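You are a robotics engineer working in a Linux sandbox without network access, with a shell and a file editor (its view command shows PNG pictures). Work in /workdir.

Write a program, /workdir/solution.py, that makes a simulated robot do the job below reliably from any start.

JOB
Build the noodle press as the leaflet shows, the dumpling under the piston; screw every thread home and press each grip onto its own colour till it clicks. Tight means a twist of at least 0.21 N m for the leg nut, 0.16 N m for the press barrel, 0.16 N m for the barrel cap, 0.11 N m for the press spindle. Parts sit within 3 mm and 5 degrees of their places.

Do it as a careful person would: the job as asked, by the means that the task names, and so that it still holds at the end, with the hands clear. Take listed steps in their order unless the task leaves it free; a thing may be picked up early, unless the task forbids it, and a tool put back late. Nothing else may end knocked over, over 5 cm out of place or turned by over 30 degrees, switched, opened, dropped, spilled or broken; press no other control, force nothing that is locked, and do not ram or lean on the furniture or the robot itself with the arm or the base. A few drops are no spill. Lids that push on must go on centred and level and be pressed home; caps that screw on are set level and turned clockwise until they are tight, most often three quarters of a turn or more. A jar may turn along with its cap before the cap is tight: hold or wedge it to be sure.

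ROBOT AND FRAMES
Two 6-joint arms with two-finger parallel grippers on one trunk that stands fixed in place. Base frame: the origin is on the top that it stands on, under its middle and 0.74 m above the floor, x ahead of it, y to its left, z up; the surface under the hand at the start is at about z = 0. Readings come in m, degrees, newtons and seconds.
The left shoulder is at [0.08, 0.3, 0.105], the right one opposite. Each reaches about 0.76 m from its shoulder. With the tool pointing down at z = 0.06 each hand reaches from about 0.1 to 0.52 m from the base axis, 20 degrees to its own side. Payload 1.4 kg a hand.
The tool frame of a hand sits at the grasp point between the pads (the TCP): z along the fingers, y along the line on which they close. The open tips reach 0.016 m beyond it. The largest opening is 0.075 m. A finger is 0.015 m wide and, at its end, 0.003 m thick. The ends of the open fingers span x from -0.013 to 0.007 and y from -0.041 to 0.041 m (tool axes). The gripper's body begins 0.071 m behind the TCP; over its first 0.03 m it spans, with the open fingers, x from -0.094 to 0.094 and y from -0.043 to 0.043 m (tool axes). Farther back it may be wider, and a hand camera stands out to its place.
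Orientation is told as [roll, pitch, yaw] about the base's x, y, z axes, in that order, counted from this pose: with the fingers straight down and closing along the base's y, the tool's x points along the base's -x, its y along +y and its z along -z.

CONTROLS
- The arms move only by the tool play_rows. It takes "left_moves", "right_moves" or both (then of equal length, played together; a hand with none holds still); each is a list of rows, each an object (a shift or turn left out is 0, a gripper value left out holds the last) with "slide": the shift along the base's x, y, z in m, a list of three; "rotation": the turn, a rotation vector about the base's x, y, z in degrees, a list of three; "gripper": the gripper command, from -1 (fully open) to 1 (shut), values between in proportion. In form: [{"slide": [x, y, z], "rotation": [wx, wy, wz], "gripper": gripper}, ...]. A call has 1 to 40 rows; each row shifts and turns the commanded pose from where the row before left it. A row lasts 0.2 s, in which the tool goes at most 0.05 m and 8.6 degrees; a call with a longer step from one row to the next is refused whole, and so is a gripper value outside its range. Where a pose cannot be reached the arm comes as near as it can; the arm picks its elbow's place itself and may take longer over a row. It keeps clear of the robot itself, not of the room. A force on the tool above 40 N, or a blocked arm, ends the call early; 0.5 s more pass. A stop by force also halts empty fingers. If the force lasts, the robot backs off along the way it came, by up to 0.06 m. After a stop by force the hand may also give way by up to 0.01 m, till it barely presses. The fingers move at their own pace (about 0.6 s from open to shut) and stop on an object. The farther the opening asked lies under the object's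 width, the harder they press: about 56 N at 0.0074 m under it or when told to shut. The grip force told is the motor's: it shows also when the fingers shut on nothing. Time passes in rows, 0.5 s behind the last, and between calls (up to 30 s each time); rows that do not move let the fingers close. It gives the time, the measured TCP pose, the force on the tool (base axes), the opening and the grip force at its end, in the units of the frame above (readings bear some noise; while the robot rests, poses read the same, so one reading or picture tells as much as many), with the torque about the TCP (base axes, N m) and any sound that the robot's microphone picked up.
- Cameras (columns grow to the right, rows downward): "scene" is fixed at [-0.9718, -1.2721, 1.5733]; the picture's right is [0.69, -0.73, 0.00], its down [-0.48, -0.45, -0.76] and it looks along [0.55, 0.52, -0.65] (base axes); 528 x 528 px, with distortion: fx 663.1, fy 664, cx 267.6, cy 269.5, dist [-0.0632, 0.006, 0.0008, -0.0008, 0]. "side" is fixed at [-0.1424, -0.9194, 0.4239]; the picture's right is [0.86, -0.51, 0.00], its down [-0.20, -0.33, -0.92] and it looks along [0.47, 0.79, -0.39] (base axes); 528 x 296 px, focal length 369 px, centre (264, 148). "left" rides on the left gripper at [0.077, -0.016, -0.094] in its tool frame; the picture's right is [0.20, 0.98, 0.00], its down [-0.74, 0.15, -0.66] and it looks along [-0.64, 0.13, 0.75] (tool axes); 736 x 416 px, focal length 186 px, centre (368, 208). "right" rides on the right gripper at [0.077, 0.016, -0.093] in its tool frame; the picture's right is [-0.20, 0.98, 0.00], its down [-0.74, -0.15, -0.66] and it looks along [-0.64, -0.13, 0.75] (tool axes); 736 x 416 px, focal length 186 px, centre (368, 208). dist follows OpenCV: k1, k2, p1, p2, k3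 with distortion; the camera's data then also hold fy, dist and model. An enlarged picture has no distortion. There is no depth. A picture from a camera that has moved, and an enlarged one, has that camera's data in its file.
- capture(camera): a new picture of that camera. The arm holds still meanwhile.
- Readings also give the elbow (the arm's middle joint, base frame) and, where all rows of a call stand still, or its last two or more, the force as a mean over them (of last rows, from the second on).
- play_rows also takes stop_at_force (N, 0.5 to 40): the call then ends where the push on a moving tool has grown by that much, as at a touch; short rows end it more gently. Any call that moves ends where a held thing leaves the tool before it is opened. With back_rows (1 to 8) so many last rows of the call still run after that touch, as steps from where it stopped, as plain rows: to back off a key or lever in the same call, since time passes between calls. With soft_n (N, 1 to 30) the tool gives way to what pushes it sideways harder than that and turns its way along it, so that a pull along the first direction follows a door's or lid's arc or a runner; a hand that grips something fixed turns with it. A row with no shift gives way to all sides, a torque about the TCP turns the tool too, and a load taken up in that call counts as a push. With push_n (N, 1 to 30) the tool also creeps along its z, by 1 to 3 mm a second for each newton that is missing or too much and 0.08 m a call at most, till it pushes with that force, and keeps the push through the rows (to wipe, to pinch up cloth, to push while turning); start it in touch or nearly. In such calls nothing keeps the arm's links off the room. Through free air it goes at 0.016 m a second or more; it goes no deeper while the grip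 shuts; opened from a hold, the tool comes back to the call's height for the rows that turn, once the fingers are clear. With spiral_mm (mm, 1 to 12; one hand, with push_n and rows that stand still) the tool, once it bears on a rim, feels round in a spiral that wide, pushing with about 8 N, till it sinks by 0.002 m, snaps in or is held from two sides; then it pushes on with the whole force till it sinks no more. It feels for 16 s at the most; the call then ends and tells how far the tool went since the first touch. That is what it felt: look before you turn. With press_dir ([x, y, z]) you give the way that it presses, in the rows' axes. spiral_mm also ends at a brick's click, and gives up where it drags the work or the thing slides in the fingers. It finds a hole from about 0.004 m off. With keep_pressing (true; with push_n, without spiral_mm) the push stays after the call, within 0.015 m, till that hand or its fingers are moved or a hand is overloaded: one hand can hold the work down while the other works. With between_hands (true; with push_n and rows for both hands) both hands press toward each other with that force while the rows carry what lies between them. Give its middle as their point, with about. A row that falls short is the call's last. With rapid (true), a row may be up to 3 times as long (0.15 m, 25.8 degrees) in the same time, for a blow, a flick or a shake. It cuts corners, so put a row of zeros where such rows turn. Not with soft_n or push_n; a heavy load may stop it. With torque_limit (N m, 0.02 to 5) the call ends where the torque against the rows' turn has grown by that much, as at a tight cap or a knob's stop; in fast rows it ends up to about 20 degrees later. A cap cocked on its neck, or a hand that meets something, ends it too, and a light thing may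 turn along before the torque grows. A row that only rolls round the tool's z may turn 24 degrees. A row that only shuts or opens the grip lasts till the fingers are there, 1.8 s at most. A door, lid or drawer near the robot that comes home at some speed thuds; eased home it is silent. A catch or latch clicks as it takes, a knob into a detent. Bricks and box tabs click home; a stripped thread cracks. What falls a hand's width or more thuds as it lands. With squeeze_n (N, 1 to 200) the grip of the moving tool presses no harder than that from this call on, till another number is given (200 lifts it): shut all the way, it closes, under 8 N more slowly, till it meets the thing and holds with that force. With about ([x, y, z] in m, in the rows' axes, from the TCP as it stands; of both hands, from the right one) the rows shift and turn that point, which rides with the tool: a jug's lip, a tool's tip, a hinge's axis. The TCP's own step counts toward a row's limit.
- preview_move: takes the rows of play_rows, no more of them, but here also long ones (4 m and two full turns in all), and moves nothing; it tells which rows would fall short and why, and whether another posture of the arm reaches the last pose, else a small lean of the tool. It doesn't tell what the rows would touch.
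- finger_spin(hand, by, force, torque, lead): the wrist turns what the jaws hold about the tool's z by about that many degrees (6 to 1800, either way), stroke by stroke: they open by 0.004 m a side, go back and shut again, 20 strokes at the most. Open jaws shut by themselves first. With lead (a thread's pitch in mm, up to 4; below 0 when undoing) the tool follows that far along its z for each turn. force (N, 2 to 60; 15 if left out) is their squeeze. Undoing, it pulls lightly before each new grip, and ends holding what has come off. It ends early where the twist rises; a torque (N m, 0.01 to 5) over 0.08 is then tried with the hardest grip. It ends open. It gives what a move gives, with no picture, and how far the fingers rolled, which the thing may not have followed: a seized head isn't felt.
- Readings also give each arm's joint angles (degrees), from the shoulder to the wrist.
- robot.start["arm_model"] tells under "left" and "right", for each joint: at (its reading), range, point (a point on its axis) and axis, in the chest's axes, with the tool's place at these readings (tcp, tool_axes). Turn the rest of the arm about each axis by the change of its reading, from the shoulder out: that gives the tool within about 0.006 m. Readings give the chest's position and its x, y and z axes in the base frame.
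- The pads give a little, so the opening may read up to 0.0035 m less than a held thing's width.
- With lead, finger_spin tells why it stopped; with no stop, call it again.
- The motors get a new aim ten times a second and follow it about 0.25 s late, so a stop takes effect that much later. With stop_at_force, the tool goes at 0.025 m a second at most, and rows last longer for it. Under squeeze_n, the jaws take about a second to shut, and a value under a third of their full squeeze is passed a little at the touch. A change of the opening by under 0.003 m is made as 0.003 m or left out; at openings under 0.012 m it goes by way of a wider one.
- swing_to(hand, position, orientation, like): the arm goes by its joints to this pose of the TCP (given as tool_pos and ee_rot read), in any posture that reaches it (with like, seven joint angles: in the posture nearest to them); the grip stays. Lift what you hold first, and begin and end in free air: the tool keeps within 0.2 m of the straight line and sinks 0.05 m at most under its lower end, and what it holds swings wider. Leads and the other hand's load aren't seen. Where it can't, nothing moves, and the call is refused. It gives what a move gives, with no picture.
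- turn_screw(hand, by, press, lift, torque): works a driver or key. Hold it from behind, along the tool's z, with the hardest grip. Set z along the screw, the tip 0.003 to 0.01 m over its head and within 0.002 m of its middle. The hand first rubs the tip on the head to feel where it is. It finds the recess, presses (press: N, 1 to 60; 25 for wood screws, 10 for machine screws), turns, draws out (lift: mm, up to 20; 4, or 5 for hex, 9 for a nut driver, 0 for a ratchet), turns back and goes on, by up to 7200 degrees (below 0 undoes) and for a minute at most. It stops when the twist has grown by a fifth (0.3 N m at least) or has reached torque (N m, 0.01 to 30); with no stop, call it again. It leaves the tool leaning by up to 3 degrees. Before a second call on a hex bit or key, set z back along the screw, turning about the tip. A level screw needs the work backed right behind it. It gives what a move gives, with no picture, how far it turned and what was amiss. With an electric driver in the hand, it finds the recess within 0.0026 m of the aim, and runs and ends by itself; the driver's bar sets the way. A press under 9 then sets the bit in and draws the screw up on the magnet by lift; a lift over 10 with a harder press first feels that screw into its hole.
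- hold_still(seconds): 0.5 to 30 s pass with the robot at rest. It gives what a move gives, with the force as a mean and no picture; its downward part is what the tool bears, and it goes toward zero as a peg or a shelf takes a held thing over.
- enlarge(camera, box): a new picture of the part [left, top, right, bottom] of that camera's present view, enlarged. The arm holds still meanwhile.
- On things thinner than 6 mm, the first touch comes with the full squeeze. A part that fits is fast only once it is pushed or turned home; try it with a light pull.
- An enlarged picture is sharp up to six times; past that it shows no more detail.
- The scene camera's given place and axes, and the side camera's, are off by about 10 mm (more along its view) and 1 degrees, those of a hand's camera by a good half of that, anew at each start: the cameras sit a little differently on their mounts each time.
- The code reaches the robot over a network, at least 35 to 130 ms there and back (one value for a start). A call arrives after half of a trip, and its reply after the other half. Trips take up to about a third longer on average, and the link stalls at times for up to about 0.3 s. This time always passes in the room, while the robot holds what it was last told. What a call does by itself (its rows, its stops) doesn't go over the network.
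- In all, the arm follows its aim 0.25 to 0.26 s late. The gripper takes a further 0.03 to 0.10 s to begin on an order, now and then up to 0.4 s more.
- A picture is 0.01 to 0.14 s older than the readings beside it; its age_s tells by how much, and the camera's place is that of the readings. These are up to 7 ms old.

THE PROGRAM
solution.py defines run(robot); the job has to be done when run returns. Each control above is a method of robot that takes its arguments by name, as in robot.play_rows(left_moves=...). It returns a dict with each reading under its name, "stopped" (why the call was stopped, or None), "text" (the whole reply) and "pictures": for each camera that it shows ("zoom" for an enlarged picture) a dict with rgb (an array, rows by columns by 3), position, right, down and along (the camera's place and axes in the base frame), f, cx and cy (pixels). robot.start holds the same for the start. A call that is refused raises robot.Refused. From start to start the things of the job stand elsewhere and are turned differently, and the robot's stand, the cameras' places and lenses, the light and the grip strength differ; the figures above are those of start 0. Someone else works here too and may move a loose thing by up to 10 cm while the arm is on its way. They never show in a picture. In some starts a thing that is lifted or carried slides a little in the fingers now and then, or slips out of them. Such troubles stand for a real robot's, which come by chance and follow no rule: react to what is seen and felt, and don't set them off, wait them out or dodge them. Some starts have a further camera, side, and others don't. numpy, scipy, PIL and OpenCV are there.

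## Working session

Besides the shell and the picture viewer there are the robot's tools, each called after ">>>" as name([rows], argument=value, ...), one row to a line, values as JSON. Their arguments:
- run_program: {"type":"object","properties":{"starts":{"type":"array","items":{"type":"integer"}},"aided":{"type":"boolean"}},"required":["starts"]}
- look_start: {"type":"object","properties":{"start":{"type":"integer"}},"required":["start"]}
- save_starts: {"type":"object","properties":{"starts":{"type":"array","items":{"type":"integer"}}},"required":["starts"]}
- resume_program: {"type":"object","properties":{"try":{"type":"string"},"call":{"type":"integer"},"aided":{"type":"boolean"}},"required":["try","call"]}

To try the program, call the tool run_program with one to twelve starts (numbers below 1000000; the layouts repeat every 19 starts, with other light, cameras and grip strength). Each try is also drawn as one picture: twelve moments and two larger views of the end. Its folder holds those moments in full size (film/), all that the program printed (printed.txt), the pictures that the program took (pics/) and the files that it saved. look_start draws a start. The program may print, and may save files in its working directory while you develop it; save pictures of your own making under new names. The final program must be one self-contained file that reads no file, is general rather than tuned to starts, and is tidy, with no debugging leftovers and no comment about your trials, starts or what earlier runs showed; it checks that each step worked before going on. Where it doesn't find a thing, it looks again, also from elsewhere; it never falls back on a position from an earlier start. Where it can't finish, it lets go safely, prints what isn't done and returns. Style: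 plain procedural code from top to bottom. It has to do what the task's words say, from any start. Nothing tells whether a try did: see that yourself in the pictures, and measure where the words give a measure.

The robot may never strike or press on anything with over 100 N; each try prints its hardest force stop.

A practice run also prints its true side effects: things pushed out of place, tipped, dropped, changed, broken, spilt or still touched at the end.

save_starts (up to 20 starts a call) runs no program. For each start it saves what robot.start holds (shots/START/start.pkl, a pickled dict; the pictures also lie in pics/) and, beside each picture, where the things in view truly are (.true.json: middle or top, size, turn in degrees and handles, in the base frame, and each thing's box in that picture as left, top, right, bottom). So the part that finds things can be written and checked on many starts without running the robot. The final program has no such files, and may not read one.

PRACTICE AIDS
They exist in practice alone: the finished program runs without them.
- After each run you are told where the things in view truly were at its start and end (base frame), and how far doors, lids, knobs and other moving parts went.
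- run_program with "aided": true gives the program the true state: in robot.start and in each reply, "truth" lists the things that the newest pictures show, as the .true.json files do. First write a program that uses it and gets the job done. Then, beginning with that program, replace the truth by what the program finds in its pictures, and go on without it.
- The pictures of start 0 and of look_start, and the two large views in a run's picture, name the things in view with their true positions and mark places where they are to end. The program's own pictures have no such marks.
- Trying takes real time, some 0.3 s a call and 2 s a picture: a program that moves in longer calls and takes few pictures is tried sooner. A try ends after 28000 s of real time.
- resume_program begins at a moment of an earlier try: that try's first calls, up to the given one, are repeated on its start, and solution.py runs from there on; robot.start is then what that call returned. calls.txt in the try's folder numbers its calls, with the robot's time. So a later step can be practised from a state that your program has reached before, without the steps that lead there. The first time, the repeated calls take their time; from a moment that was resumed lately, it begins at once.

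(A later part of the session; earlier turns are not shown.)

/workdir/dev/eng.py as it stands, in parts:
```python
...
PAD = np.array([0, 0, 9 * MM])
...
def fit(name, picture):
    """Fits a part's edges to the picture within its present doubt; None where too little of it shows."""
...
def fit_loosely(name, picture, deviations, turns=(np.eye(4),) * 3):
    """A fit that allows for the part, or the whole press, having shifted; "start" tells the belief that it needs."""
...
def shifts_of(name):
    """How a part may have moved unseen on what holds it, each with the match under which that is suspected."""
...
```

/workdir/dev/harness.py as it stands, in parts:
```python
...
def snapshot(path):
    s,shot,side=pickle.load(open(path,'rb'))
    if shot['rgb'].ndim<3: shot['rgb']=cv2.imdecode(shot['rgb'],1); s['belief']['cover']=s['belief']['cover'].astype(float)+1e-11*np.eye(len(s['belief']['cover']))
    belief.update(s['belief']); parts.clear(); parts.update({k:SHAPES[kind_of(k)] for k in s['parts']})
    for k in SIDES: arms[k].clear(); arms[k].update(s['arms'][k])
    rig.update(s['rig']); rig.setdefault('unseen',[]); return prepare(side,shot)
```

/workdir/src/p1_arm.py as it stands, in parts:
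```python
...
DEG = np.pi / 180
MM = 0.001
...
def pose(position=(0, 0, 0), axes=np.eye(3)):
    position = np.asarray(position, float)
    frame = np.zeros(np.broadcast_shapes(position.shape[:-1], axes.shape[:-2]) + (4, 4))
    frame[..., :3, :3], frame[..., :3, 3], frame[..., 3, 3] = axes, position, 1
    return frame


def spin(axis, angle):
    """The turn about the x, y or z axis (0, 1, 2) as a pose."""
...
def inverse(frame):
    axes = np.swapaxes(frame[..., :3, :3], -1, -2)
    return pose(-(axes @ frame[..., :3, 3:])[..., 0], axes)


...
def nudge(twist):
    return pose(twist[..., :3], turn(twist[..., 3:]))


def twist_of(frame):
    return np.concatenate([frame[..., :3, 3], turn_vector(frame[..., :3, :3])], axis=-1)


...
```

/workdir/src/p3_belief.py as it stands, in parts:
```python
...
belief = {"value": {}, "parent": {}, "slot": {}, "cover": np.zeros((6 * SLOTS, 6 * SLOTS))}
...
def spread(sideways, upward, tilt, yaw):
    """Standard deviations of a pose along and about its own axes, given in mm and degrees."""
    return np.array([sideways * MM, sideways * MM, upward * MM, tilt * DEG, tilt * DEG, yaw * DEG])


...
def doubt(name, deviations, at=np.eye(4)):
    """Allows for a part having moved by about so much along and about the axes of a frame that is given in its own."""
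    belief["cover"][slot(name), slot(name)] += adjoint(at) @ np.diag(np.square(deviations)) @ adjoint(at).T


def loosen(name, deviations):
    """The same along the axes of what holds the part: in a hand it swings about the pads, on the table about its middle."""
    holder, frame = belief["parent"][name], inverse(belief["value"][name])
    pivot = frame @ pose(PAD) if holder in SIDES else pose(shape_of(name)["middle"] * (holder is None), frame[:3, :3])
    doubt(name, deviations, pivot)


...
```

```bash
cd /workdir; cat src/p7_handling.py
```

```text
# ---------------------------------------------------------------- taking and setting down

OPENING = 14 * MM
SEEN = 0.45
BULK = hand_balls(0.02)[::2]
GRASPS = {  # pads' place (x, y) and heights on the part, width, directions, side tilt, dislike
    "dish": [((0, 48.5), (19,), 4, (0,), -33, 0)],
    "leg": [((0, 0), (52, 60), 14, (0,), 0, 0)],
    "plate": [((0, 0), (18.5, 21), 62, range(0, 120, 15), 0, 0), ((0, 52), (9, 11), 26, (90, 270), 0, 1)],
    "nut": [((0, 0), (10.5, 12), 27, (0,), 0, 0)],
    "die": [((0, 0), (15, 17), 54, (0,), 0, 0)],
    "barrel": [((0, 0), (36, 48, 62, 72), 55, (0,), 0, 0)],
    "dumpling": [((0, 0), (22, 28.5), 42, (0,), 0, -0.3)],
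    "piston": [((0, 0), (25, 27), 16, (0,), 0, 0)],
    "cap": [((0, 0), (22, 24), 31, (0,), 0, 0), ((0, 0), (10,), 62, (0,), 0, 0.3)],
    "spindle": [((0, 0), (56,), 16, (0, 180), 0, 0)],
}
GIRTHS = {  # the heights and widths at which a part that is tipped over can be held from any side
    "leg": ((52, 14), (62, 14), (34, 14), (12, 14), (86, 8)), "nut": ((9, 27), (6, 27)), "die": ((7.5, 54),),
    "barrel": ((48, 55), (64, 55), (32, 55)), "dumpling": ((18, 42),), "piston": ((5, 48), (22, 16)),
    "cap": ((6.5, 62), (20, 31)), "spindle": ((28, 12), (14, 12), (42, 12)),
    "red grip": ((17, 20.6), (10, 20.6)), "green grip": ((17, 20.6), (10, 20.6))}
LENGTHS = {"nut": 14, "red grip": 28, "green grip": 28}


def grasps_of(entries):
    """The tool's poses in the part's frame, the widths between the pads, and how little each is liked."""
    tools, widths, dislikes = [], [], []
    tilts = np.arange(-30, 80, 7.5)
    for place, heights, width, yaws, side_tilt, dislike in entries:
        for rank, height in enumerate(heights):
            for yaw in yaws:
                tools.append(pose(np.array([*place, height]) * MM) @ spin(2, yaw * DEG) @ spin(0, side_tilt * DEG)
                             @ spin(1, -tilts * DEG) @ DOWNWARD @ pose(-PAD))
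                widths.append(np.full(len(tilts), width * MM))
                dislikes.append(dislike + 0.3 * rank + np.abs(tilts) / 60)
    return np.concatenate(tools), np.concatenate(widths), np.concatenate(dislikes)


def grasps_all_round(name):
    """The same for a part that is tipped over."""
    tools, widths, dislikes = [], [], []
    tilts = np.arange(-180, 180, 7.5)
    for shy in (0, 2.5, 5):
        hand = raised(shy * MM) @ DOWNWARD @ pose(-PAD)
        for rank, (height, width) in enumerate(GIRTHS[kind_of(name)]):
            for yaw in (90, 270) if name == "spindle" else (0,):
                tools.append(raised(height * MM) @ spin(2, yaw * DEG) @ spin(1, -tilts * DEG) @ hand)
                widths.append(np.full(len(tilts), width * MM))
                dislikes.append(0.2 * rank + shy / 8 + np.abs(tilts - 60) / 120)
        if kind_of(name) in LENGTHS:
            tools.append(raised(LENGTHS[kind_of(name)] / 2 * MM) @ spin(0, np.array([90, -90]) * DEG) @ hand)
            widths.append(np.full(2, LENGTHS[kind_of(name)] * MM))
            dislikes.append(np.full(2, 0.6 + shy / 8))
    return np.concatenate(tools), np.concatenate(widths), np.concatenate(dislikes)


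def likenesses(name):
    """The turns that leave a part as it was."""
    turns = spin(2, np.arange(0, 360, 360 / (shape_of(name)["repeats"] or 24)) * DEG)
    return np.concatenate([turns, turns @ raised(36 * MM) @ DOWNWARD]) if name == "dumpling" else turns


def height_over_table(tools, balls):
    return (tools[..., 2, :3] @ balls[:, :3].T + tools[..., 2, 3:] - balls[:, 3]).min(axis=-1)


def strain(side, tools):
    """How awkward tool poses are for an arm; infinite where it can't take them."""
    joints = joints_for(side, tools, roughly=True)
    room, reach = joint_room(joints), length(tools[..., :2, 3] - ROOT[side][:2])
    cost = np.exp(-np.maximum(room, 0) / (8 * DEG)) + 0.25 * joints[..., 5] ** 2 + 0.8 * joints[..., 4] ** 2
    cost += (np.maximum(np.abs(joints[..., 2] - 7 * DEG) - 45 * DEG, 0) / (20 * DEG)) ** 2
    cost += (np.maximum(reach - 0.35, 0) / 0.12) ** 2
    return np.where((room > 1.5 * DEG) & (height_over_table(tools, BULK) > -3 * MM), cost, np.inf)


def drawn_back(tools, distance):
    return tools @ raised(-distance)


def back_off_distance(name, grasp):
    """How far the open hand has to go back along its fingers to be clear of the part."""
    return np.clip(0.028 - apply(inverse(grasp), parts[name]["corners"])[:, 2].min(), 0.035, 0.07)


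def path_cost(side, tools):
    """The strain of the worst of the poses along the first axis."""
    return strain(side, tools).max(axis=0)


def open_gap(width):
    return np.clip(width + OPENING, 24 * MM, WIDEST)


def release_gap(name, width):
    """The barrel leaves the fingers little room to open."""
    return min(width + (4.5 if name in ("dumpling", "piston") else 11) * MM, WIDEST)


def lift_of(name):
    return 0.04 if belief["parent"][name] else 0.025


def pick_poses(name, tools):
    return np.array([tools, drawn_back(tools, 0.025), drawn_back(tools, 0.05), raised(lift_of(name)) @ tools])


def place_poses(tools, frames, rise, sweep):
    """The tool where it sets a part down, as it then draws back or turns the part, and where it came from."""
    after = [frames @ spin(2, -share * sweep) @ inverse(frames) @ tools if sweep else drawn_back(tools, 0.04 * share)
             for share in (0.5, 1)]
    return np.array([tools, *after, raised(rise) @ tools])


def screening(side, paths):
    """What each path (the poses along the first axis) costs because the spindle's other pin blocks the camera's view."""
    if "spindle" not in rig["done"]:
        return 0.0
    sight = apply(paths, np.linspace(belief["value"][side + " camera"][:3, 3], 2 * PAD, 15)[:10])
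    pins = apply(where("spindle"), [(x * MM, 0, 0.075) for x in PIN_X.values()])
    return 1.5 * (length(sight[..., None, :] - pins) < 0.022).any(axis=(0, 2, 3))


def crowding(side, paths, gap, skip=()):
    """What each path costs for lack of room; infinite where the arm would touch."""
    room = clearance(side, joints_for(side, paths), gap, skip=[OTHER[side], *skip])
    cost = np.exp(-room.min(axis=0) / (1.5 * MM)) + np.exp(-room[-1] / (8 * MM)) + screening(side, paths)
    return np.where(room.min(axis=0) > 0.7 * MM, cost, np.inf)


def plan_move(name, goals, rise, sweep=0.0, sides=SIDES):
    """The cheapest arm and grasp, as a tool pose in the part's frame, that takes the part to one of the goals."""
    upright = lean(where(name) @ likenesses(name)).min() < 25 * DEG and lean(goals).min() < 25 * DEG
    all_round = kind_of(name) in GIRTHS and not (upright and kind_of(name) in GRASPS)
    grasps, widths, dislikes = grasps_all_round(name) if all_round else grasps_of(GRASPS[kind_of(name)])
    dislikes += rig["unrest"] * chance.random(len(dislikes))
    turned_grasps = likenesses(name)[None] @ grasps[:, None]
    picks = pick_poses(name, where(name) @ turned_grasps)
    places = place_poses(goals[None] @ grasps[:, None], goals[None], rise, sweep)
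    best = {"cost": np.inf}
    for side in sides:
        pick_costs, place_costs = 0.5 * path_cost(side, picks), path_cost(side, places)
        pick_costs += rig["unrest"] * (chance.random(pick_costs.shape[1]) + chance.random())
        bounds = pick_costs.min(axis=1) + place_costs.min(axis=1) + dislikes
        for number in np.argsort(bounds):
            if not bounds[number] < best["cost"] - 0.3:
                break
            gap, ways = open_gap(widths[number]), np.argsort(place_costs[number])[:12]
            pick_costs[number] += crowding(side, picks[:3, number], gap)
            if pick_costs[number].min() == np.inf:
                continue
            cramped = crowding(side, places[:, number, ways], release_gap(name, widths[number]), [name])
            place_cost = (place_costs[number, ways] + cramped).min()
            costs = pick_costs[number] + place_cost + dislikes[number]
            for way in np.argsort(costs):
                if costs[way] < best["cost"] and permitted(side, picks[2::-1, number, way], gap + 4 * MM):
                    best = {"side": side, "grasp": turned_grasps[number, way], "width": widths[number], "gap": gap,
                            "cost": costs[way], "placing": place_cost + dislikes[number]}
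    return best if best["cost"] < np.inf else None


def crooked_grasps(side, name, straight, gap):
    """Bends these grasps a little, round by round, to find room for the hand; tells the best with what they are worth."""
    limits = np.array([5 * MM, 0, 2 * MM, 28 * DEG, 4 * DEG, 28 * DEG])
    skews = chance.uniform(-1, 1, (len(straight), 6))
    for _ in range(3):
        grasps = straight @ pose(PAD) @ nudge(skews * limits) @ pose(-PAD)
        paths = pick_poses(name, where(name) @ grasps)[:3]
        kept = np.flatnonzero(path_cost(side, paths) < np.inf)[:800]
        if not len(kept):
            return
        room = clearance(side, joints_for(side, paths[:, kept]), gap, skip=[OTHER[side]]).min(axis=0)
        worth = np.minimum(room / MM, 2.5) - 0.7 * length(skews[kept]) ** 2
        yield worth.max(), grasps[kept[worth.argmax()]]
        chosen = np.repeat(kept[np.argsort(-worth)[:20]], 20)
        straight, skews = straight[chosen], np.clip(skews[chosen] + 0.25 * chance.normal(size=(len(chosen), 6)), -1, 1)


def plan_rescue(name):
    """Any grasp at all that gets hold of an awkwardly lying part."""
    grasps, widths, _ = grasps_all_round(name) if kind_of(name) in GIRTHS else grasps_of(GRASPS[kind_of(name)])
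    plans = []
    for side in SIDES:
        for width in np.unique(widths):
            straight = chance.choice(likenesses(name), 12000) @ chance.choice(grasps[widths == width], 12000)
            gap = min(width + chance.uniform(6, 12) * MM, WIDEST)
            plans += [{"side": side, "grasp": grasp, "width": width, "gap": gap, "cost": chance.random() * rig["unrest"] - worth,
                       "crooked": True} for worth, grasp in crooked_grasps(side, name, straight, gap) if worth > -4]
    for plan in sorted(plans, key=lambda one: one["cost"]):
        if permitted(plan["side"], pick_poses(name, where(name) @ plan["grasp"])[2::-1], plan["gap"] + 4 * MM):
            return plan
    raise Trouble("no grasp was found")


def settle(side, tool, near=0.5 * MM):
    """Brings the tool to a true pose close by, making up for the joints' friction."""
    for _ in range(3):
        miss = twist_of(inverse(where(side)) @ tool)
        if length(miss[:3]) < near and length(miss[3:]) < near / 0.08:
            return
        play(side, joints_for(side, tool), 0.5)


def inspect(side, *names, around=None):
    """Fits the named parts, and others that show, in a close-up; tells how well the named ones matched."""
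    picture = close_up(side, np.vstack([corners_of(name) for name in names]) if around is None else around, 1.5)
    matches = track_all(picture, dict.fromkeys(names)) if picture else {}
    return [matches.get(name) or 0.0 for name in names]


def fresh_view(first, name):
    """Takes the first arm's camera, or else the other's, to a fresh view of the part; tells which, if any."""
    points = apply(where(name), np.vstack(parts[name]["edges"])[::3, :3])
    steep = (68, 90) if belief["parent"][name] == "barrel" and name != "cap" else (25, 85)
    nearest = 0.11 + max(rig["floor"] - middle_of(name)[2], 0)
    for side, farthest in ((first, nearest + 0.11), (first, nearest + 0.2), (OTHER[first], nearest + 0.2)):
        park(OTHER[side])
        choices = np.vstack([viewpoints(side, middle_of(name), (nearest, farthest), steep) for _ in range(2)])
        choices = choices[np.argsort(length(choices - arms[side]["joints"]))[:50]]
        eyes = (true_chain(side, choices)[:, 6] @ belief["value"][side + " camera"])[:, :3, 3]
        shown = np.array([np.mean(~hidden_by_parts(eye, points)) for eye in eyes])
        for index in np.argsort(-shown / (1 + 0.15 * length(choices - arms[side]["joints"])))[:3]:
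            if travel(side, choices[index]):
                return side
    return None


def look_from_elsewhere(side, name):
    """Tells how well the part matches in a fresh view."""
    side = fresh_view(side, name)
    return inspect(side, belief["parent"][name] or name, name, around=corners_of(name))[1] if side else 0.0


def confirm(side, name):
    """Makes sure that a part which the hand has let go of shows where it is believed to be."""
    if inspect(side, belief["parent"][name] or name, name, around=corners_of(name))[1] > SEEN:
        return
    withdraw(side)
    for slack in (1, 3):
        doubt(name, slack * spread(1, 1, 1.5, 2))
        if look_from_elsewhere(side, name) > SEEN:
            return
    lose(name)
    raise Trouble("it is not where it was put")


def wrong_way_round(side, name):
    """Whether a close-up shows that the part lies the other way round; the belief then follows."""
    picture = close_up(side, corners_of(name), 1.9) if name != "dumpling" else None
    if picture is None:
        return False
    scores = []
    for _ in range(2):
        result = fit_loosely(name, picture, spread(2.5, 2.5, 2, 2)) or {"match": 0, "extent": 0}
        edges = result["extent"] * max(result["match"] - 0.35, 0)
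        scores.append(pin_colours(picture, where(name)) if name == "spindle" else edges)
        turn_round(name)
    if scores[1] < (scores[0] + 0.35 if name == "spindle" else 1.07 * scores[0] + 1):
        return False
    turn_round(name)
    loosen(name, spread(2.5, 2.5, 2, 2))
    track(name, picture)
    return True


def grip_part(side, name, plan):
    """Shuts the hand on the part; on the dumpling so lightly that it keeps no dent."""
    squeeze, squash, slack = (4.5, 6, 6) if name == "dumpling" else (200, 1.5, 4)
    set_gap(side, 0, squeeze_n=squeeze)
    if name == "dumpling":
        order("hold_still", seconds=0.5)
    if abs(arms[side]["gap"] - plan["width"] + squash * MM) > slack * MM:
        doubt(name, spread(3, 1, 1, 3))
        raise Trouble("the fingers did not close on it")
    doubt(name, np.array([0.5 * MM, 2 * MM, 0.5 * MM, 1.5 * DEG, 1 * DEG, 2 * DEG]), plan["grasp"] @ pose(PAD))
    rig["last rest"][name] = belief["parent"][name], belief["value"][name]
    attach(name, side)
    least_gap = max(0.35 * plan["width"], min(arms[side]["gap"] - 4.5 * MM, 0.75 * arms[side]["gap"]))
    arms[side].update({"held width": plan["width"], "least gap": least_gap, "knocks": 0})


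def note_squared(side, name, grasp):
    """Takes in that the pads have centred the part between them, and have squared it up if its sides are flat."""
    flat = (0.25 if kind_of(name) == "leg" else 1.5) * DEG
    if name not in ("dish", "dumpling"):
        constrain(name, side, inverse(grasp), np.array([0.1, 0.3 * MM, 0.1, flat, 1, flat]), grasp @ pose(PAD))


def play_in_hand(name):
    """By how many mm a part may slide along itself in the hand and still look much the same."""
    return 2.5 if kind_of(name) == "leg" else 0.25


def shows_in_hand(side, name, match):
    """Whether the part shows in the hand; after a poor match it is looked for where it may have slid or swung to."""
    for _ in range(2):
        if match > SEEN - 0.1:
            return True
        loosen(name, np.array([8 * MM, 1 * MM, 8 * MM, 2 * DEG, 25 * DEG, 2 * DEG]))
        match = inspect(side, name)[0]
    return match > SEEN


def check_held(side, name, match):
    if not shows_in_hand(side, name, match):
        raise Trouble("it does not show in the hand")


def approach(name, plan):
    """Brings the open hand before the part and makes sure that the part is still there."""
    side, grasp = plan["side"], plan["grasp"]
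    back = back_off_distance(name, grasp)
    park(OTHER[side])
    set_gap(side, plan["gap"], squeeze_n=200)
    while back > 0.02 and strain(side, drawn_back(where(name) @ grasp, back)) == np.inf:
        back -= 0.005
    if not travel(side, joints_for(side, drawn_back(where(name) @ grasp, back))):
        raise Trouble("the way to it is blocked")
    look_round(side, LOOSE_PARTS)
    eye = where(side + " camera")[:3, 3]
    if name in parts and inspect(side, name)[0] < 0.4 and hidden_by_parts(eye, corners_of(name), [name]).mean() < 0.6:
        lose(name)
    if name not in parts or length(miss_of(side, drawn_back(where(name) @ grasp, back))[:3]) > 0.02:
        raise Trouble("it is no longer where it was")
    if (name in rig["last seen"] or "grip" in name) and wrong_way_round(side, name):
        raise Trouble("it lies the other way round")
    path = pick_poses(name, where(name) @ grasp)[2::-1]
    room = clearance(side, joints_for(side, path), plan["gap"], skip=[name, OTHER[side]]).min()
    if room < (-5 if "crooked" in plan else -1.5) * MM:
        raise Trouble("something is in the hand's way")
    if not permitted(side, path, plan["gap"]):
        raise Trouble("the hand would come too near the robot's body")
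    settle(side, drawn_back(where(name) @ grasp, back), 1.5 * MM)


def holds_fast(side):
    """Pulls lightly, and tells whether the held part has caught in its thread."""
    heights = []
    for _ in range(3):
        slide_to(side, raised(2.5 * MM) @ where(side), 0.1, touch=True)
        heights.append(where(side)[2, 3])
    if heights[-1] - heights[0] > 3 * MM:
        return False
    slide_to(side, raised(-1 * MM) @ where(side), 0.1, touch=True)
    return True


def comes_free(side, name):
    """Whether the part that has just been gripped can be lifted; the hand lets go of one that is fast in its thread."""
    holder, rest = rig["last rest"][name]
    if kind_of(name) not in ("nut", "cap", "spindle") or holder not in rig["done"] or not holds_fast(side):
        return True
    let_go(side, name, holder)
    believe(name, raised(rest[2, 3]) @ spin(2, heading(rest)), spread(0.3, 2, 0.3, 3), holder)
    return False


def take(name, plan):
    """Picks the part up as planned."""
    side, grasp, lift = plan["side"], plan["grasp"], lift_of(name)
    approach(name, plan)
    if slide_to(side, drawn_back(where(name) @ grasp, 0.008), 0.4) or length(arms[side]["force"]) > 18:
        raise Trouble("the hand met something")
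    inspect(side, name)
    slide_to(side, where(name) @ grasp, 0.2)
    settle(side, where(name) @ grasp, 0.8 * MM)
    grip_part(side, name, plan)
    if not comes_free(side, name):
        raise Trouble("it is fast in its thread already")
    inspect(side, name)
    lifted = raised(lift) @ where(side)
    upward = "crooked" not in plan and permitted(side, lifted[None], arms[side]["gap"])
    slide_to(side, lifted if upward else raised(3 * MM) @ drawn_back(where(side), 0.045), 0.3)
    if "crooked" in plan:
        loosen(name, spread(2, 2, 10, 10))
    else:
        doubt(name, spread(0.3, play_in_hand(name), 0.7, 0.7))
        note_squared(side, name, grasp)
    check_held(side, name, inspect(side, name)[0])


def reachable_goals(side, name, goals, rise, sweep=0.0):
    """The numbers of the goals to which the held part can be taken, the handiest first."""
    places = place_poses(tool_for(name, goals), goals, rise, sweep)
    costs = path_cost(side, places) + screening(side, places) + rig["unrest"] * chance.random(len(goals))
    ways = np.argsort(costs)[:24]
    room = clearance(side, joints_for(side, places[:, ways]), arms[side]["gap"] + 0.006).min(axis=0)
    costs = np.where(room > -1.5 * MM, costs[ways] + np.exp(-room.clip(-0.01) / (1.5 * MM)), np.inf)
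    return ways[np.argsort(costs)[:np.isfinite(costs).sum()]]


def hover(side, name, goals, rise, sweep=0.0):
    """Carries the held part to that height over the best of the goals and tells which."""
    for way in reachable_goals(side, name, goals, rise, sweep)[:3]:
        if travel(side, joints_for(side, raised(rise) @ tool_for(name, goals[way]))):
            doubt(name, spread(0.2, play_in_hand(name), 0.5, 0.5))
            return way
    raise Trouble("its place can't be reached with this grasp")


def tool_for(name, frame):
    """The tool's pose that puts the held part at this one."""
    return frame @ inverse(belief["value"][name])


def miss_of(name, frame):
    """What the part lacks of being at this pose, along and about the pose's axes."""
    return twist_of(inverse(frame) @ where(name))


def let_go(side, name, holder):
    """Opens the hand; the part stays with the holder, or on the table."""
    attach(name, holder)
    set_gap(side, release_gap(name, arms[side]["held width"]))


def draw_back(side, back=0.04):
    """Takes the hand back along its fingers, and on till it has room."""
    while back > 0.005 and strain(side, drawn_back(where(side), back)) == np.inf:
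        back -= 0.005
    slide_to(side, drawn_back(where(side), back), 0.5)
    get_clear(side)


def lower(side, name, frame):
    """Lowers the held part till it is at that pose or sits on something, or till the camera is about to."""
    for _ in range(12):
        above = (where(name) - frame)[2, 3]
        step = min(above + 1.2 * MM, 4.5 * MM)
        if height_over_table(where(side), CAMERA_BALLS) < step - 2 * MM:
            return
        slide_to(side, raised(-step) @ where(side), 0.1, touch=True)
        if above < 3.3 * MM or above - (where(name) - frame)[2, 3] < 0.3 * step:
            return


def withdraw(side):
    """Takes a hand away from whatever it is near."""
    if held_by(side):
        for _ in range(4):
            if room_at(side, arms[side]["joints"][None])[0] < 4 * MM:
                slide_to(side, raised(0.015) @ where(side), 0.3)
        get_clear(side)
    elif room_at(side, arms[side]["joints"][None])[0] < 0.7 * TRAVEL_ROOM or arms[side]["grip"] > 2:
        set_gap(side, min(arms[side]["gap"] + 0.012, WIDEST))
        draw_back(side)


def free_places(name, sides):
    """Bare places for the part, no nearer to the table's ends than things have stood; the handiest for these arms first."""
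    cells = np.stack(np.meshgrid(np.arange(0.06, 0.44, 0.02), np.arange(*rig["table span"], 0.02), 0), axis=-1).reshape(-1, 3)
    room = np.min([distance_to(model, apply(inverse(where(other)), cells + 0.005 * UP))
                   for other, model in parts.items() if other != name], axis=0)
    room = np.minimum(room, length(cells - where("base")[:3, 3]) - 0.125) - parts[name]["radius"]
    on_mat = (length(cells[:, None] - rig["mat"]) < parts[name]["radius"] + 0.012).sum(axis=1) > 2
    reaches = np.array([length((cells - ROOT[side])[:, :2]) for side in sides])
    costs = np.square(np.maximum(reaches - 0.26, 0.2 - reaches).clip(0) / 0.12).sum(axis=0) + 2 * np.exp(-room / 0.025)
    costs += chance.uniform(0, 0.3, len(cells))
    usable = np.flatnonzero((room > 0.015) & ~on_mat)
    return cells[usable[np.argsort(costs[usable])]]


def come_to_rest(name, frame):
    """The pose in which a part comes to lie that is let go on the table at this one."""
    rests = spin(0, np.array(TIPS[kind_of(name)]) * DEG)[:, None] @ likenesses(name)
    top = max(rests[..., 2, :3].reshape(-1, 3) @ frame[:3, :3].T, key=lambda direction: direction[2])
    rocked = Rotation.align_vectors(UP, top)[0].as_matrix() @ frame[:3, :3]
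    return pose(apply(frame, parts[name]["middle"]) * [1, 1, 0]) @ on_table(name, pose(axes=rocked))


def set_down(side, name, frames):
    """Sets the held part down on the table at the best of these poses."""
    if not len(reachable_goals(side, name, frames, 0.02)):
        frames = raised(5 * MM) @ frames
    frame = frames[hover(side, name, frames, 0.02)]
    inspect(side, name)
    slide_to(side, tool_for(name, raised(5 * MM) @ frame), 0.3)
    lower(side, name, frame)
    let_go(side, name, None)
    draw_back(side)
    believe(name, come_to_rest(name, where(name)), FIXED)
    loosen(name, spread(2.5, 0.3, 0.3, 3))
    confirm(side, name)


def put_aside(side, name):
    """Sets the held part down on a bare place: in a way that it can rest if the hand allows that, else as it is held."""
    places = pose(free_places(name, [side])[:24:4])[:, None]
    rests = np.concatenate([frame @ likenesses(name) for _, frame in resting_poses(name, True)])
    as_held = spin(2, np.arange(0, 360, 15) * DEG) @ on_table(name, pose(axes=where(name)[:3, :3]))
    for poses, height in ((rests, 0), (rests, 6), (as_held, 0), (as_held, 6), (rests, 20), (as_held, 20), (as_held, 50)):
        frames = (raised(height * MM) @ places @ poses).reshape(-1, 4, 4)
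        if len(reachable_goals(side, name, frames, 0.02)):
            break
    set_down(side, name, frames)
```

```bash
cd /workdir; cat > /tmp/lh3.py <<'E'
from harness import *
for run,a,b in (('213',118,121),('203',104,107),('146',119,122)):
    d='/workdir/runs/110_start%s/'%run
    p=snapshot(d+'s%04d.pkl'%a); v=belief['value']['leg 1']
    r=fit('leg 1',p); print(run,'after lift match %.2f ext %.0f'%(r['match'],r['extent']))
    p=snapshot(d+'s%04d.pkl'%b); w=belief['value']['leg 1']
    belief['value']['leg 1']=v
    loosen('leg 1',spread(.05,.05,.05,.05))
    r=fit('leg 1',p); print('  tight match %.2f ext %.0f surprise %.1f'%(r['match'],r['extent'],r['surprise']), (r['change']/spread(1,1,1,1)).round(1))
    doubt('leg 1',spread(.2,2.5,.5,.5))
    for k in range(3):
        r=fit('leg 1',p); print('  play match %.2f ext %.0f surprise %.1f'%(r['match'],r['extent'],r['surprise']), (r['change']/spread(1,1,1,1)).round(1))
    for suspect,*shift in shifts_of('leg 1'):
        for k in range(2):
            r=fit_loosely('leg 1',p,*shift); ch=twist_of(inverse(v)@r['start'][0]@nudge(r['change']))
            print('  loose',suspect,'match %.2f ext %.0f'%(r['match'],r['extent']),(ch/spread(1,1,1,1)).round(1))
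    print('  was', (twist_of(inverse(v)@w)/spread(1,1,1,1)).round(1))
E
PYTHONPATH=dev:$PYTHONPATH python /tmp/lh3.py; sed -n 1,185p src/p3_belief.py
```

```text
213 after lift match 0.59 ext 569
  tight match 0.70 ext 480 surprise 1.8 [ 2.7 -0.5 -3.1  0.1  0.2 -0.1]
  play match 0.71 ext 480 surprise 2.3 [ 2.9 -0.5 -3.5  0.3  1.6 -0. ]
  play match 0.71 ext 481 surprise 1.1 [ 2.6 -0.3 -3.1  0.2  0.4  0.1]
  play match 0.68 ext 480 surprise 1.1 [ 2.6 -0.4 -3.1  0.2  0.4 -0.1]
  loose 0.6 match 0.86 ext 478 [ 3.5 -1.1 -4.6  0.1  2.8 -2.9]
  loose 0.6 match 0.86 ext 478 [ 3.5 -1.1 -4.7  0.1  3.  -2.9]
  loose 0.8 match 0.86 ext 436 [ 3.6 -1.1 -5.   0.1  3.5 -2.2]
  loose 0.8 match 0.87 ext 426 [-4.  -0.1 -7.6  1.6 14.2 -3.1]
  was [ 0.8 -0.7 -2.6  0.2  3.3 -1.9]
203 after lift match 0.70 ext 452
  tight match 0.75 ext 372 surprise 2.1 [ 1.   0.2 -2.4  0.   2.   0. ]
  play match 0.83 ext 367 surprise 2.7 [ 1.9  0.8 -3.1  0.6  0.3  1.7]
  play match 0.78 ext 371 surprise 1.3 [ 0.6  0.2 -1.7  0.6 -0.8  0. ]
  play match 0.76 ext 368 surprise 1.2 [ 1.6  0.2 -2.8  0.4  0.1 -0. ]
  loose 0.6 match 0.91 ext 367 [ 2.1  0.9 -3.4  0.1  0.7  4. ]
  loose 0.6 match 0.89 ext 354 [ 5.6  1.5 -3.   1.  -2.   3.3]
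  loose 0.8 match 0.93 ext 359 [ 3.1  1.1 -4.8  0.3  2.7  2.7]
  loose 0.8 match 0.94 ext 378 [ 1.2  0.9 -2.9  0.4  3.   2.9]
  was [-3.2  0.2 -3.4 -0.1  5.5  2.8]
146 after lift match 0.79 ext 469
  tight match 0.76 ext 389 surprise 0.7 [ 0.8  0.1 -0.5  0.1 -0.   0. ]
  play match 0.81 ext 391 surprise 0.6 [ 0.4  0.   0.1  0.2 -0.3  0.1]
  play match 0.78 ext 389 surprise 0.5 [ 0.6  0.1 -0.2  0.2 -0.2  0.1]
  play match 0.80 ext 390 surprise 0.6 [ 0.4  0.   0.   0.2 -0.3  0.1]
  loose 0.6 match 0.82 ext 386 [ 1.9  0.9 -2.   0.3  1.1  3.3]
  loose 0.6 match 0.81 ext 390 [ 0.3  0.   0.3  0.2 -0.6  0.3]
  loose 0.8 match 0.81 ext 383 [ 1.8  0.2 -2.  -0.2  1.1 -0. ]
  loose 0.8 match 0.89 ext 382 [ 2.3  1.  -2.6  0.2  1.7  3.1]
  was [ 0.1 -0.   0.3  0.2 -0.3  0.1]


# ---------------------------------------------------------------- what is believed

SLOTS = 36
DRIFT = np.array([0.45 * MM] * 3 + [0.1 * DEG] * 3)
FIXED = np.full(6, 1e-6)
belief = {"value": {}, "parent": {}, "slot": {}, "cover": np.zeros((6 * SLOTS, 6 * SLOTS))}
parts = {}
arms = {side: {} for side in SIDES}


def spread(sideways, upward, tilt, yaw):
    """Standard deviations of a pose along and about its own axes, given in mm and degrees."""
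    return np.array([sideways * MM, sideways * MM, upward * MM, tilt * DEG, tilt * DEG, yaw * DEG])


def slot(name):
    first = 6 * belief["slot"].setdefault(name, len(belief["slot"]))
    return slice(first, first + 6)


def believe(name, value, deviations, parent=None):
    """Sets a pose, or six numbers, afresh."""
    belief["value"][name], belief["parent"][name] = value, parent
    cover, own = belief["cover"], slot(name)
    cover[own, :] = cover[:, own] = 0
    cover[own, own] = np.diag(np.square(deviations))


def doubt(name, deviations, at=np.eye(4)):
    """Allows for a part having moved by about so much along and about the axes of a frame that is given in its own."""
    belief["cover"][slot(name), slot(name)] += adjoint(at) @ np.diag(np.square(deviations)) @ adjoint(at).T


def loosen(name, deviations):
    """The same along the axes of what holds the part: in a hand it swings about the pads, on the table about its middle."""
    holder, frame = belief["parent"][name], inverse(belief["value"][name])
    pivot = frame @ pose(PAD) if holder in SIDES else pose(shape_of(name)["middle"] * (holder is None), frame[:3, :3])
    doubt(name, deviations, pivot)


def turn_round(name):
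    """Swaps the two ends of a part, or of the spindle's bar."""
    span = 70.4 * MM if kind_of(name) == "leg" else 2 * parts[name]["middle"][2]
    flip = spin(2, np.pi) if name == "spindle" else raised(span) @ DOWNWARD
    change = np.eye(6 * SLOTS)
    change[slot(name), slot(name)] = adjoint(inverse(flip))
    belief["value"][name], belief["cover"] = belief["value"][name] @ flip, change @ belief["cover"] @ change.T


def doubt_arm(side):
    """Forgets an arm's calibration, but for its wrist's offsets as a first guess."""
    offsets = belief["value"].get(side + " offsets", np.zeros(6)) * [0, 0, 0, 1, 1, 0]
    unknown = {
        "root": (pose(ROOT[side]), spread(8, 6, 0.6, 1)),
        "offsets": (offsets, np.array([1, 1, 1.5, 3, 3, 3]) * DEG),
        "sag": (np.array([0, 0.05, 0.05, 0.4, 0.4, 0]) * DEG, np.array([0, 0.06, 0.08, 0.3, 0.3, 0.3]) * DEG),
        "play": (np.zeros(6), np.array([0.05, 0.1, 0.1, 0.1, 0.1, 0.1]) * DEG),
        "drift": (np.eye(4), DRIFT),
        "camera": (camera_mount(side), spread(4, 4, 0.5, 0.5)),
    }
    for key, (value, deviations) in unknown.items():
        believe(f"{side} {key}", value, deviations, side if key == "camera" else None)


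def note_joints(side, joints):
    """The part of the arm's error that no model explains is renewed as the arm moves."""
    arm, own = arms[side], slot(side + " drift")
    step = joints - arm.get("joints", joints)
    kept = np.exp(-length(step) / 0.7)
    belief["value"][side + " drift"] = nudge(kept * twist_of(belief["value"][side + " drift"]))
    belief["cover"][own, :] *= kept
    belief["cover"][:, own] *= kept
    doubt(side + " drift", DRIFT * np.sqrt(1 - kept**2))
    arm["joints"], arm["slack"] = joints, np.clip(arm.get("slack", 0) + step / (0.15 * DEG), -1, 1)


def error_terms(side, joints):
    torques = gravity_torques(joints)
    loaded = np.where([0, 1, 1, 1, 1, 0], np.tanh(torques / 0.05), arms[side]["slack"])
    return {"offsets": np.ones(6), "sag": torques, "play": loaded}


def joint_errors(side, joints):
    return sum(belief["value"][f"{side} {key}"] * term for key, term in error_terms(side, joints).items())


def true_chain(side, joints):
    """Where the links and the tool truly are when the joints read so."""
    frames = belief["value"][side + " root"] @ chain(joints + joint_errors(side, joints))
    frames[..., 6, :, :] = frames[..., 6, :, :] @ belief["value"][side + " drift"]
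    return frames


def joints_for(side, tool, roughly=False):
    """The joint readings at which the tool is truly at these poses; NaN where they are far out of reach."""
    value = belief["value"]
    joints = solve_chain(inverse(value[side + " root"]) @ tool @ inverse(value[side + " drift"]))
    errors = value[side + " offsets"] if roughly else joint_errors(side, joints - value[side + " offsets"])
    swing, elbow = joints[..., :1] * np.sign(ROOT[side][1]) / DEG, joints[..., 2:3] / DEG
    return np.where((swing < 140) & (elbow > -72) & (elbow < 86), joints - errors, np.nan)


def where(name):
    """The pose of a part, a camera or (by its side) a tool in the world, whose z is 0 on the table."""
    if name is None:
        return np.eye(4)
    if name in SIDES:
        return true_chain(name, arms[name]["joints"])[6]
    return where(belief["parent"][name]) @ belief["value"][name]


def sensitivity(name):
    """How that pose moves in the world with each number of the belief."""
    result = np.zeros((6, 6 * SLOTS))
    if name in SIDES:
        joints = arms[name]["joints"]
        frames = true_chain(name, joints)
        axes = np.array([adjoint(frame)[:, 3 + axis] for frame, axis in zip(frames, JOINT_AXIS)]).T
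        for key, term in error_terms(name, joints).items():
            result[:, slot(f"{name} {key}")] = axes * term
        result[:, slot(name + " root")] = adjoint(belief["value"][name + " root"])
        result[:, slot(name + " drift")] = adjoint(frames[6])
    elif name is not None:
        result = sensitivity(belief["parent"][name])
        result[:, slot(name)] = adjoint(where(name))
    return result


def relative_sensitivity(name, reference):
    return adjoint(inverse(where(name))) @ (sensitivity(name) - sensitivity(reference))


def deviations_of(name, reference=None):
    rows = relative_sensitivity(name, reference)
    return np.sqrt(np.abs(np.diag(rows @ belief["cover"] @ rows.T)))


def absorb(rows, root, found, left_over):
    """Takes in that a pose, whose spread was root @ root.T, is at root @ found with a spread left over."""
    gain = np.linalg.solve(root, rows @ belief["cover"]).T
    belief["cover"] -= gain @ (np.eye(len(found)) - left_over) @ gain.T
    change = gain @ found
    for name, value in belief["value"].items():
        belief["value"][name] = value + change[slot(name)] if value.ndim == 1 else value @ nudge(change[slot(name)])


def constrain(name, reference, wanted, deviations, at=np.eye(4)):
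    """Takes in that a part has this pose in the reference's frame, give or take deviations at a frame of the part."""
    rows = adjoint(inverse(at)) @ relative_sensitivity(name, reference)
    root = np.linalg.cholesky(rows @ belief["cover"] @ rows.T + np.diag(np.square(deviations)))
    miss = twist_of(inverse(where(name) @ at) @ where(reference) @ wanted @ at)
    absorb(rows, root, np.linalg.solve(root, miss), np.zeros((6, 6)))


def attach(name, parent):
    """From now on the part moves with this parent."""
    change = np.eye(6 * SLOTS)
    change[slot(name)] = relative_sensitivity(name, parent)
    belief["value"][name], belief["parent"][name] = inverse(where(parent)) @ where(name), parent
    belief["cover"] = change @ belief["cover"] @ change.T


def kind_of(name):
    return name.rstrip(" 123")


def shape_of(name):
    return SHAPES[kind_of(name)]


def add_part(name, frame, deviations, parent=None):
    parts[name] = shape_of(name)
    believe(name, frame, deviations, parent)


def middle_of(name):
    return apply(where(name), shape_of(name)["middle"])


def arm_balls(side, joints, gap, links=(0, 1, 2, 3)):
    frames = true_chain(side, joints)
    balls = [moved_balls(frames[..., 6, :, :], hand_balls(gap))]
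    return np.concatenate(balls + [moved_balls(frames[..., link, :, :], ARM_BALLS[link]) for link in links], axis=-2)
```

```bash
cd /workdir; cat > /tmp/lh4.py <<'E'
from harness import *
for run,a,b in (('213',118,121),('203',104,107),('146',119,122)):
    d='/workdir/runs/110_start%s/'%run
    p=snapshot(d+'s%04d.pkl'%a); v=belief['value']['leg 1']
    p=snapshot(d+'s%04d.pkl'%b); w=belief['value']['leg 1']
    belief['value']['leg 1']=v
    doubt('leg 1',spread(.2,2.5,.5,.5))
    print(run,'plain',[round(fit('leg 1',p)['match'],2) for k in range(4)])
    slid=np.array([4*MM,.3*MM,4*MM,.2*DEG,6*DEG,.2*DEG]); turns=shifts_of('leg 1')[1][2]
    for k in range(4):
        r=fit_loosely('leg 1',p,slid,turns); ch=twist_of(inverse(v)@r['start'][0]@nudge(r['change']))
        print('  loose match %.2f ext %.0f'%(r['match'],r['extent']),(ch/spread(1,1,1,1)).round(1))
    for ang in (-20,-10,-5,5,10,20):
        belief['value']['leg 1']=pose(PAD)@spin(1,ang*DEG)@pose(-PAD)@v
        print('   wrong by',ang,[round(fit('leg 1',p)['match'],2) for k in range(3)])
E
PYTHONPATH=dev:$PYTHONPATH python /tmp/lh4.py
```

```text
213 plain [np.float64(0.7), np.float64(0.71), np.float64(0.71), np.float64(0.7)]
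  loose match 0.85 ext 466 [ 3.6 -1.1 -4.9  0.2  3.3 -1.5]
  loose match 0.87 ext 466 [ 3.6 -1.  -4.9  0.2  3.3 -1.5]
  loose match 0.85 ext 466 [ 3.6 -1.1 -4.9  0.2  3.3 -1.5]
  loose match 0.77 ext 481 [ 1.4 -0.2 -1.9  0.6  3.4  0. ]
   wrong by -20 [np.float64(0.39), np.float64(0.38), np.float64(0.37)]
   wrong by -10 [np.float64(0.49), np.float64(0.5), np.float64(0.48)]
   wrong by -5 [np.float64(0.59), np.float64(0.62), np.float64(0.6)]
   wrong by 5 [np.float64(0.82), np.float64(0.87), np.float64(0.82)]
   wrong by 10 [np.float64(0.54), np.float64(0.63), np.float64(0.61)]
   wrong by 20 [np.float64(0.55), np.float64(0.56), np.float64(0.56)]
203 plain [np.float64(0.77), np.float64(0.77), np.float64(0.8), np.float64(0.78)]
  loose match 0.93 ext 359 [ 2.9  1.  -4.8  0.3  2.4  1.9]
  loose match 0.91 ext 371 [ 2.7  1.  -4.3  0.4  1.8  1.9]
  loose match 0.93 ext 358 [ 2.6  0.9 -3.9 -0.   1.6  2.3]
  loose match 0.90 ext 371 [ 2.7  1.  -4.2  0.5  1.7  1.9]
   wrong by -20 [np.float64(0.57), np.float64(0.56), np.float64(0.31)]
   wrong by -10 [np.float64(0.62), np.float64(0.63), np.float64(0.61)]
   wrong by -5 [np.float64(0.74), np.float64(0.75), np.float64(0.73)]
   wrong by 5 [np.float64(0.9), np.float64(0.91), np.float64(0.9)]
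   wrong by 10 [np.float64(0.77), np.float64(0.71), np.float64(0.78)]
   wrong by 20 [np.float64(0.63), np.float64(0.59), np.float64(0.61)]
146 plain [np.float64(0.78), np.float64(0.81), np.float64(0.81), np.float64(0.77)]
  loose match 0.81 ext 375 [ 2.5  0.3 -2.9 -0.4  1.9  0. ]
  loose match 0.81 ext 383 [ 1.8  0.2 -2.1 -0.2  1.1  0. ]
  loose match 0.81 ext 383 [ 1.8  0.2 -1.9 -0.1  1.1  0. ]
  loose match 0.82 ext 365 [ 0.2 -0.1  0.4  0.2 -0.8  0.1]
   wrong by -20 [np.float64(0.36), np.float64(0.33), np.float64(0.28)]
   wrong by -10 [np.float64(0.5), np.float64(0.54), np.float64(0.55)]
   wrong by -5 [np.float64(0.75), np.float64(0.75), np.float64(0.75)]
   wrong by 5 [np.float64(0.67), np.float64(0.76), np.float64(0.78)]
   wrong by 10 [np.float64(0.53), np.float64(0.62), np.float64(0.54)]
   wrong by 20 [np.float64(0.47), np.float64(0.42), np.float64(0.43)]
```

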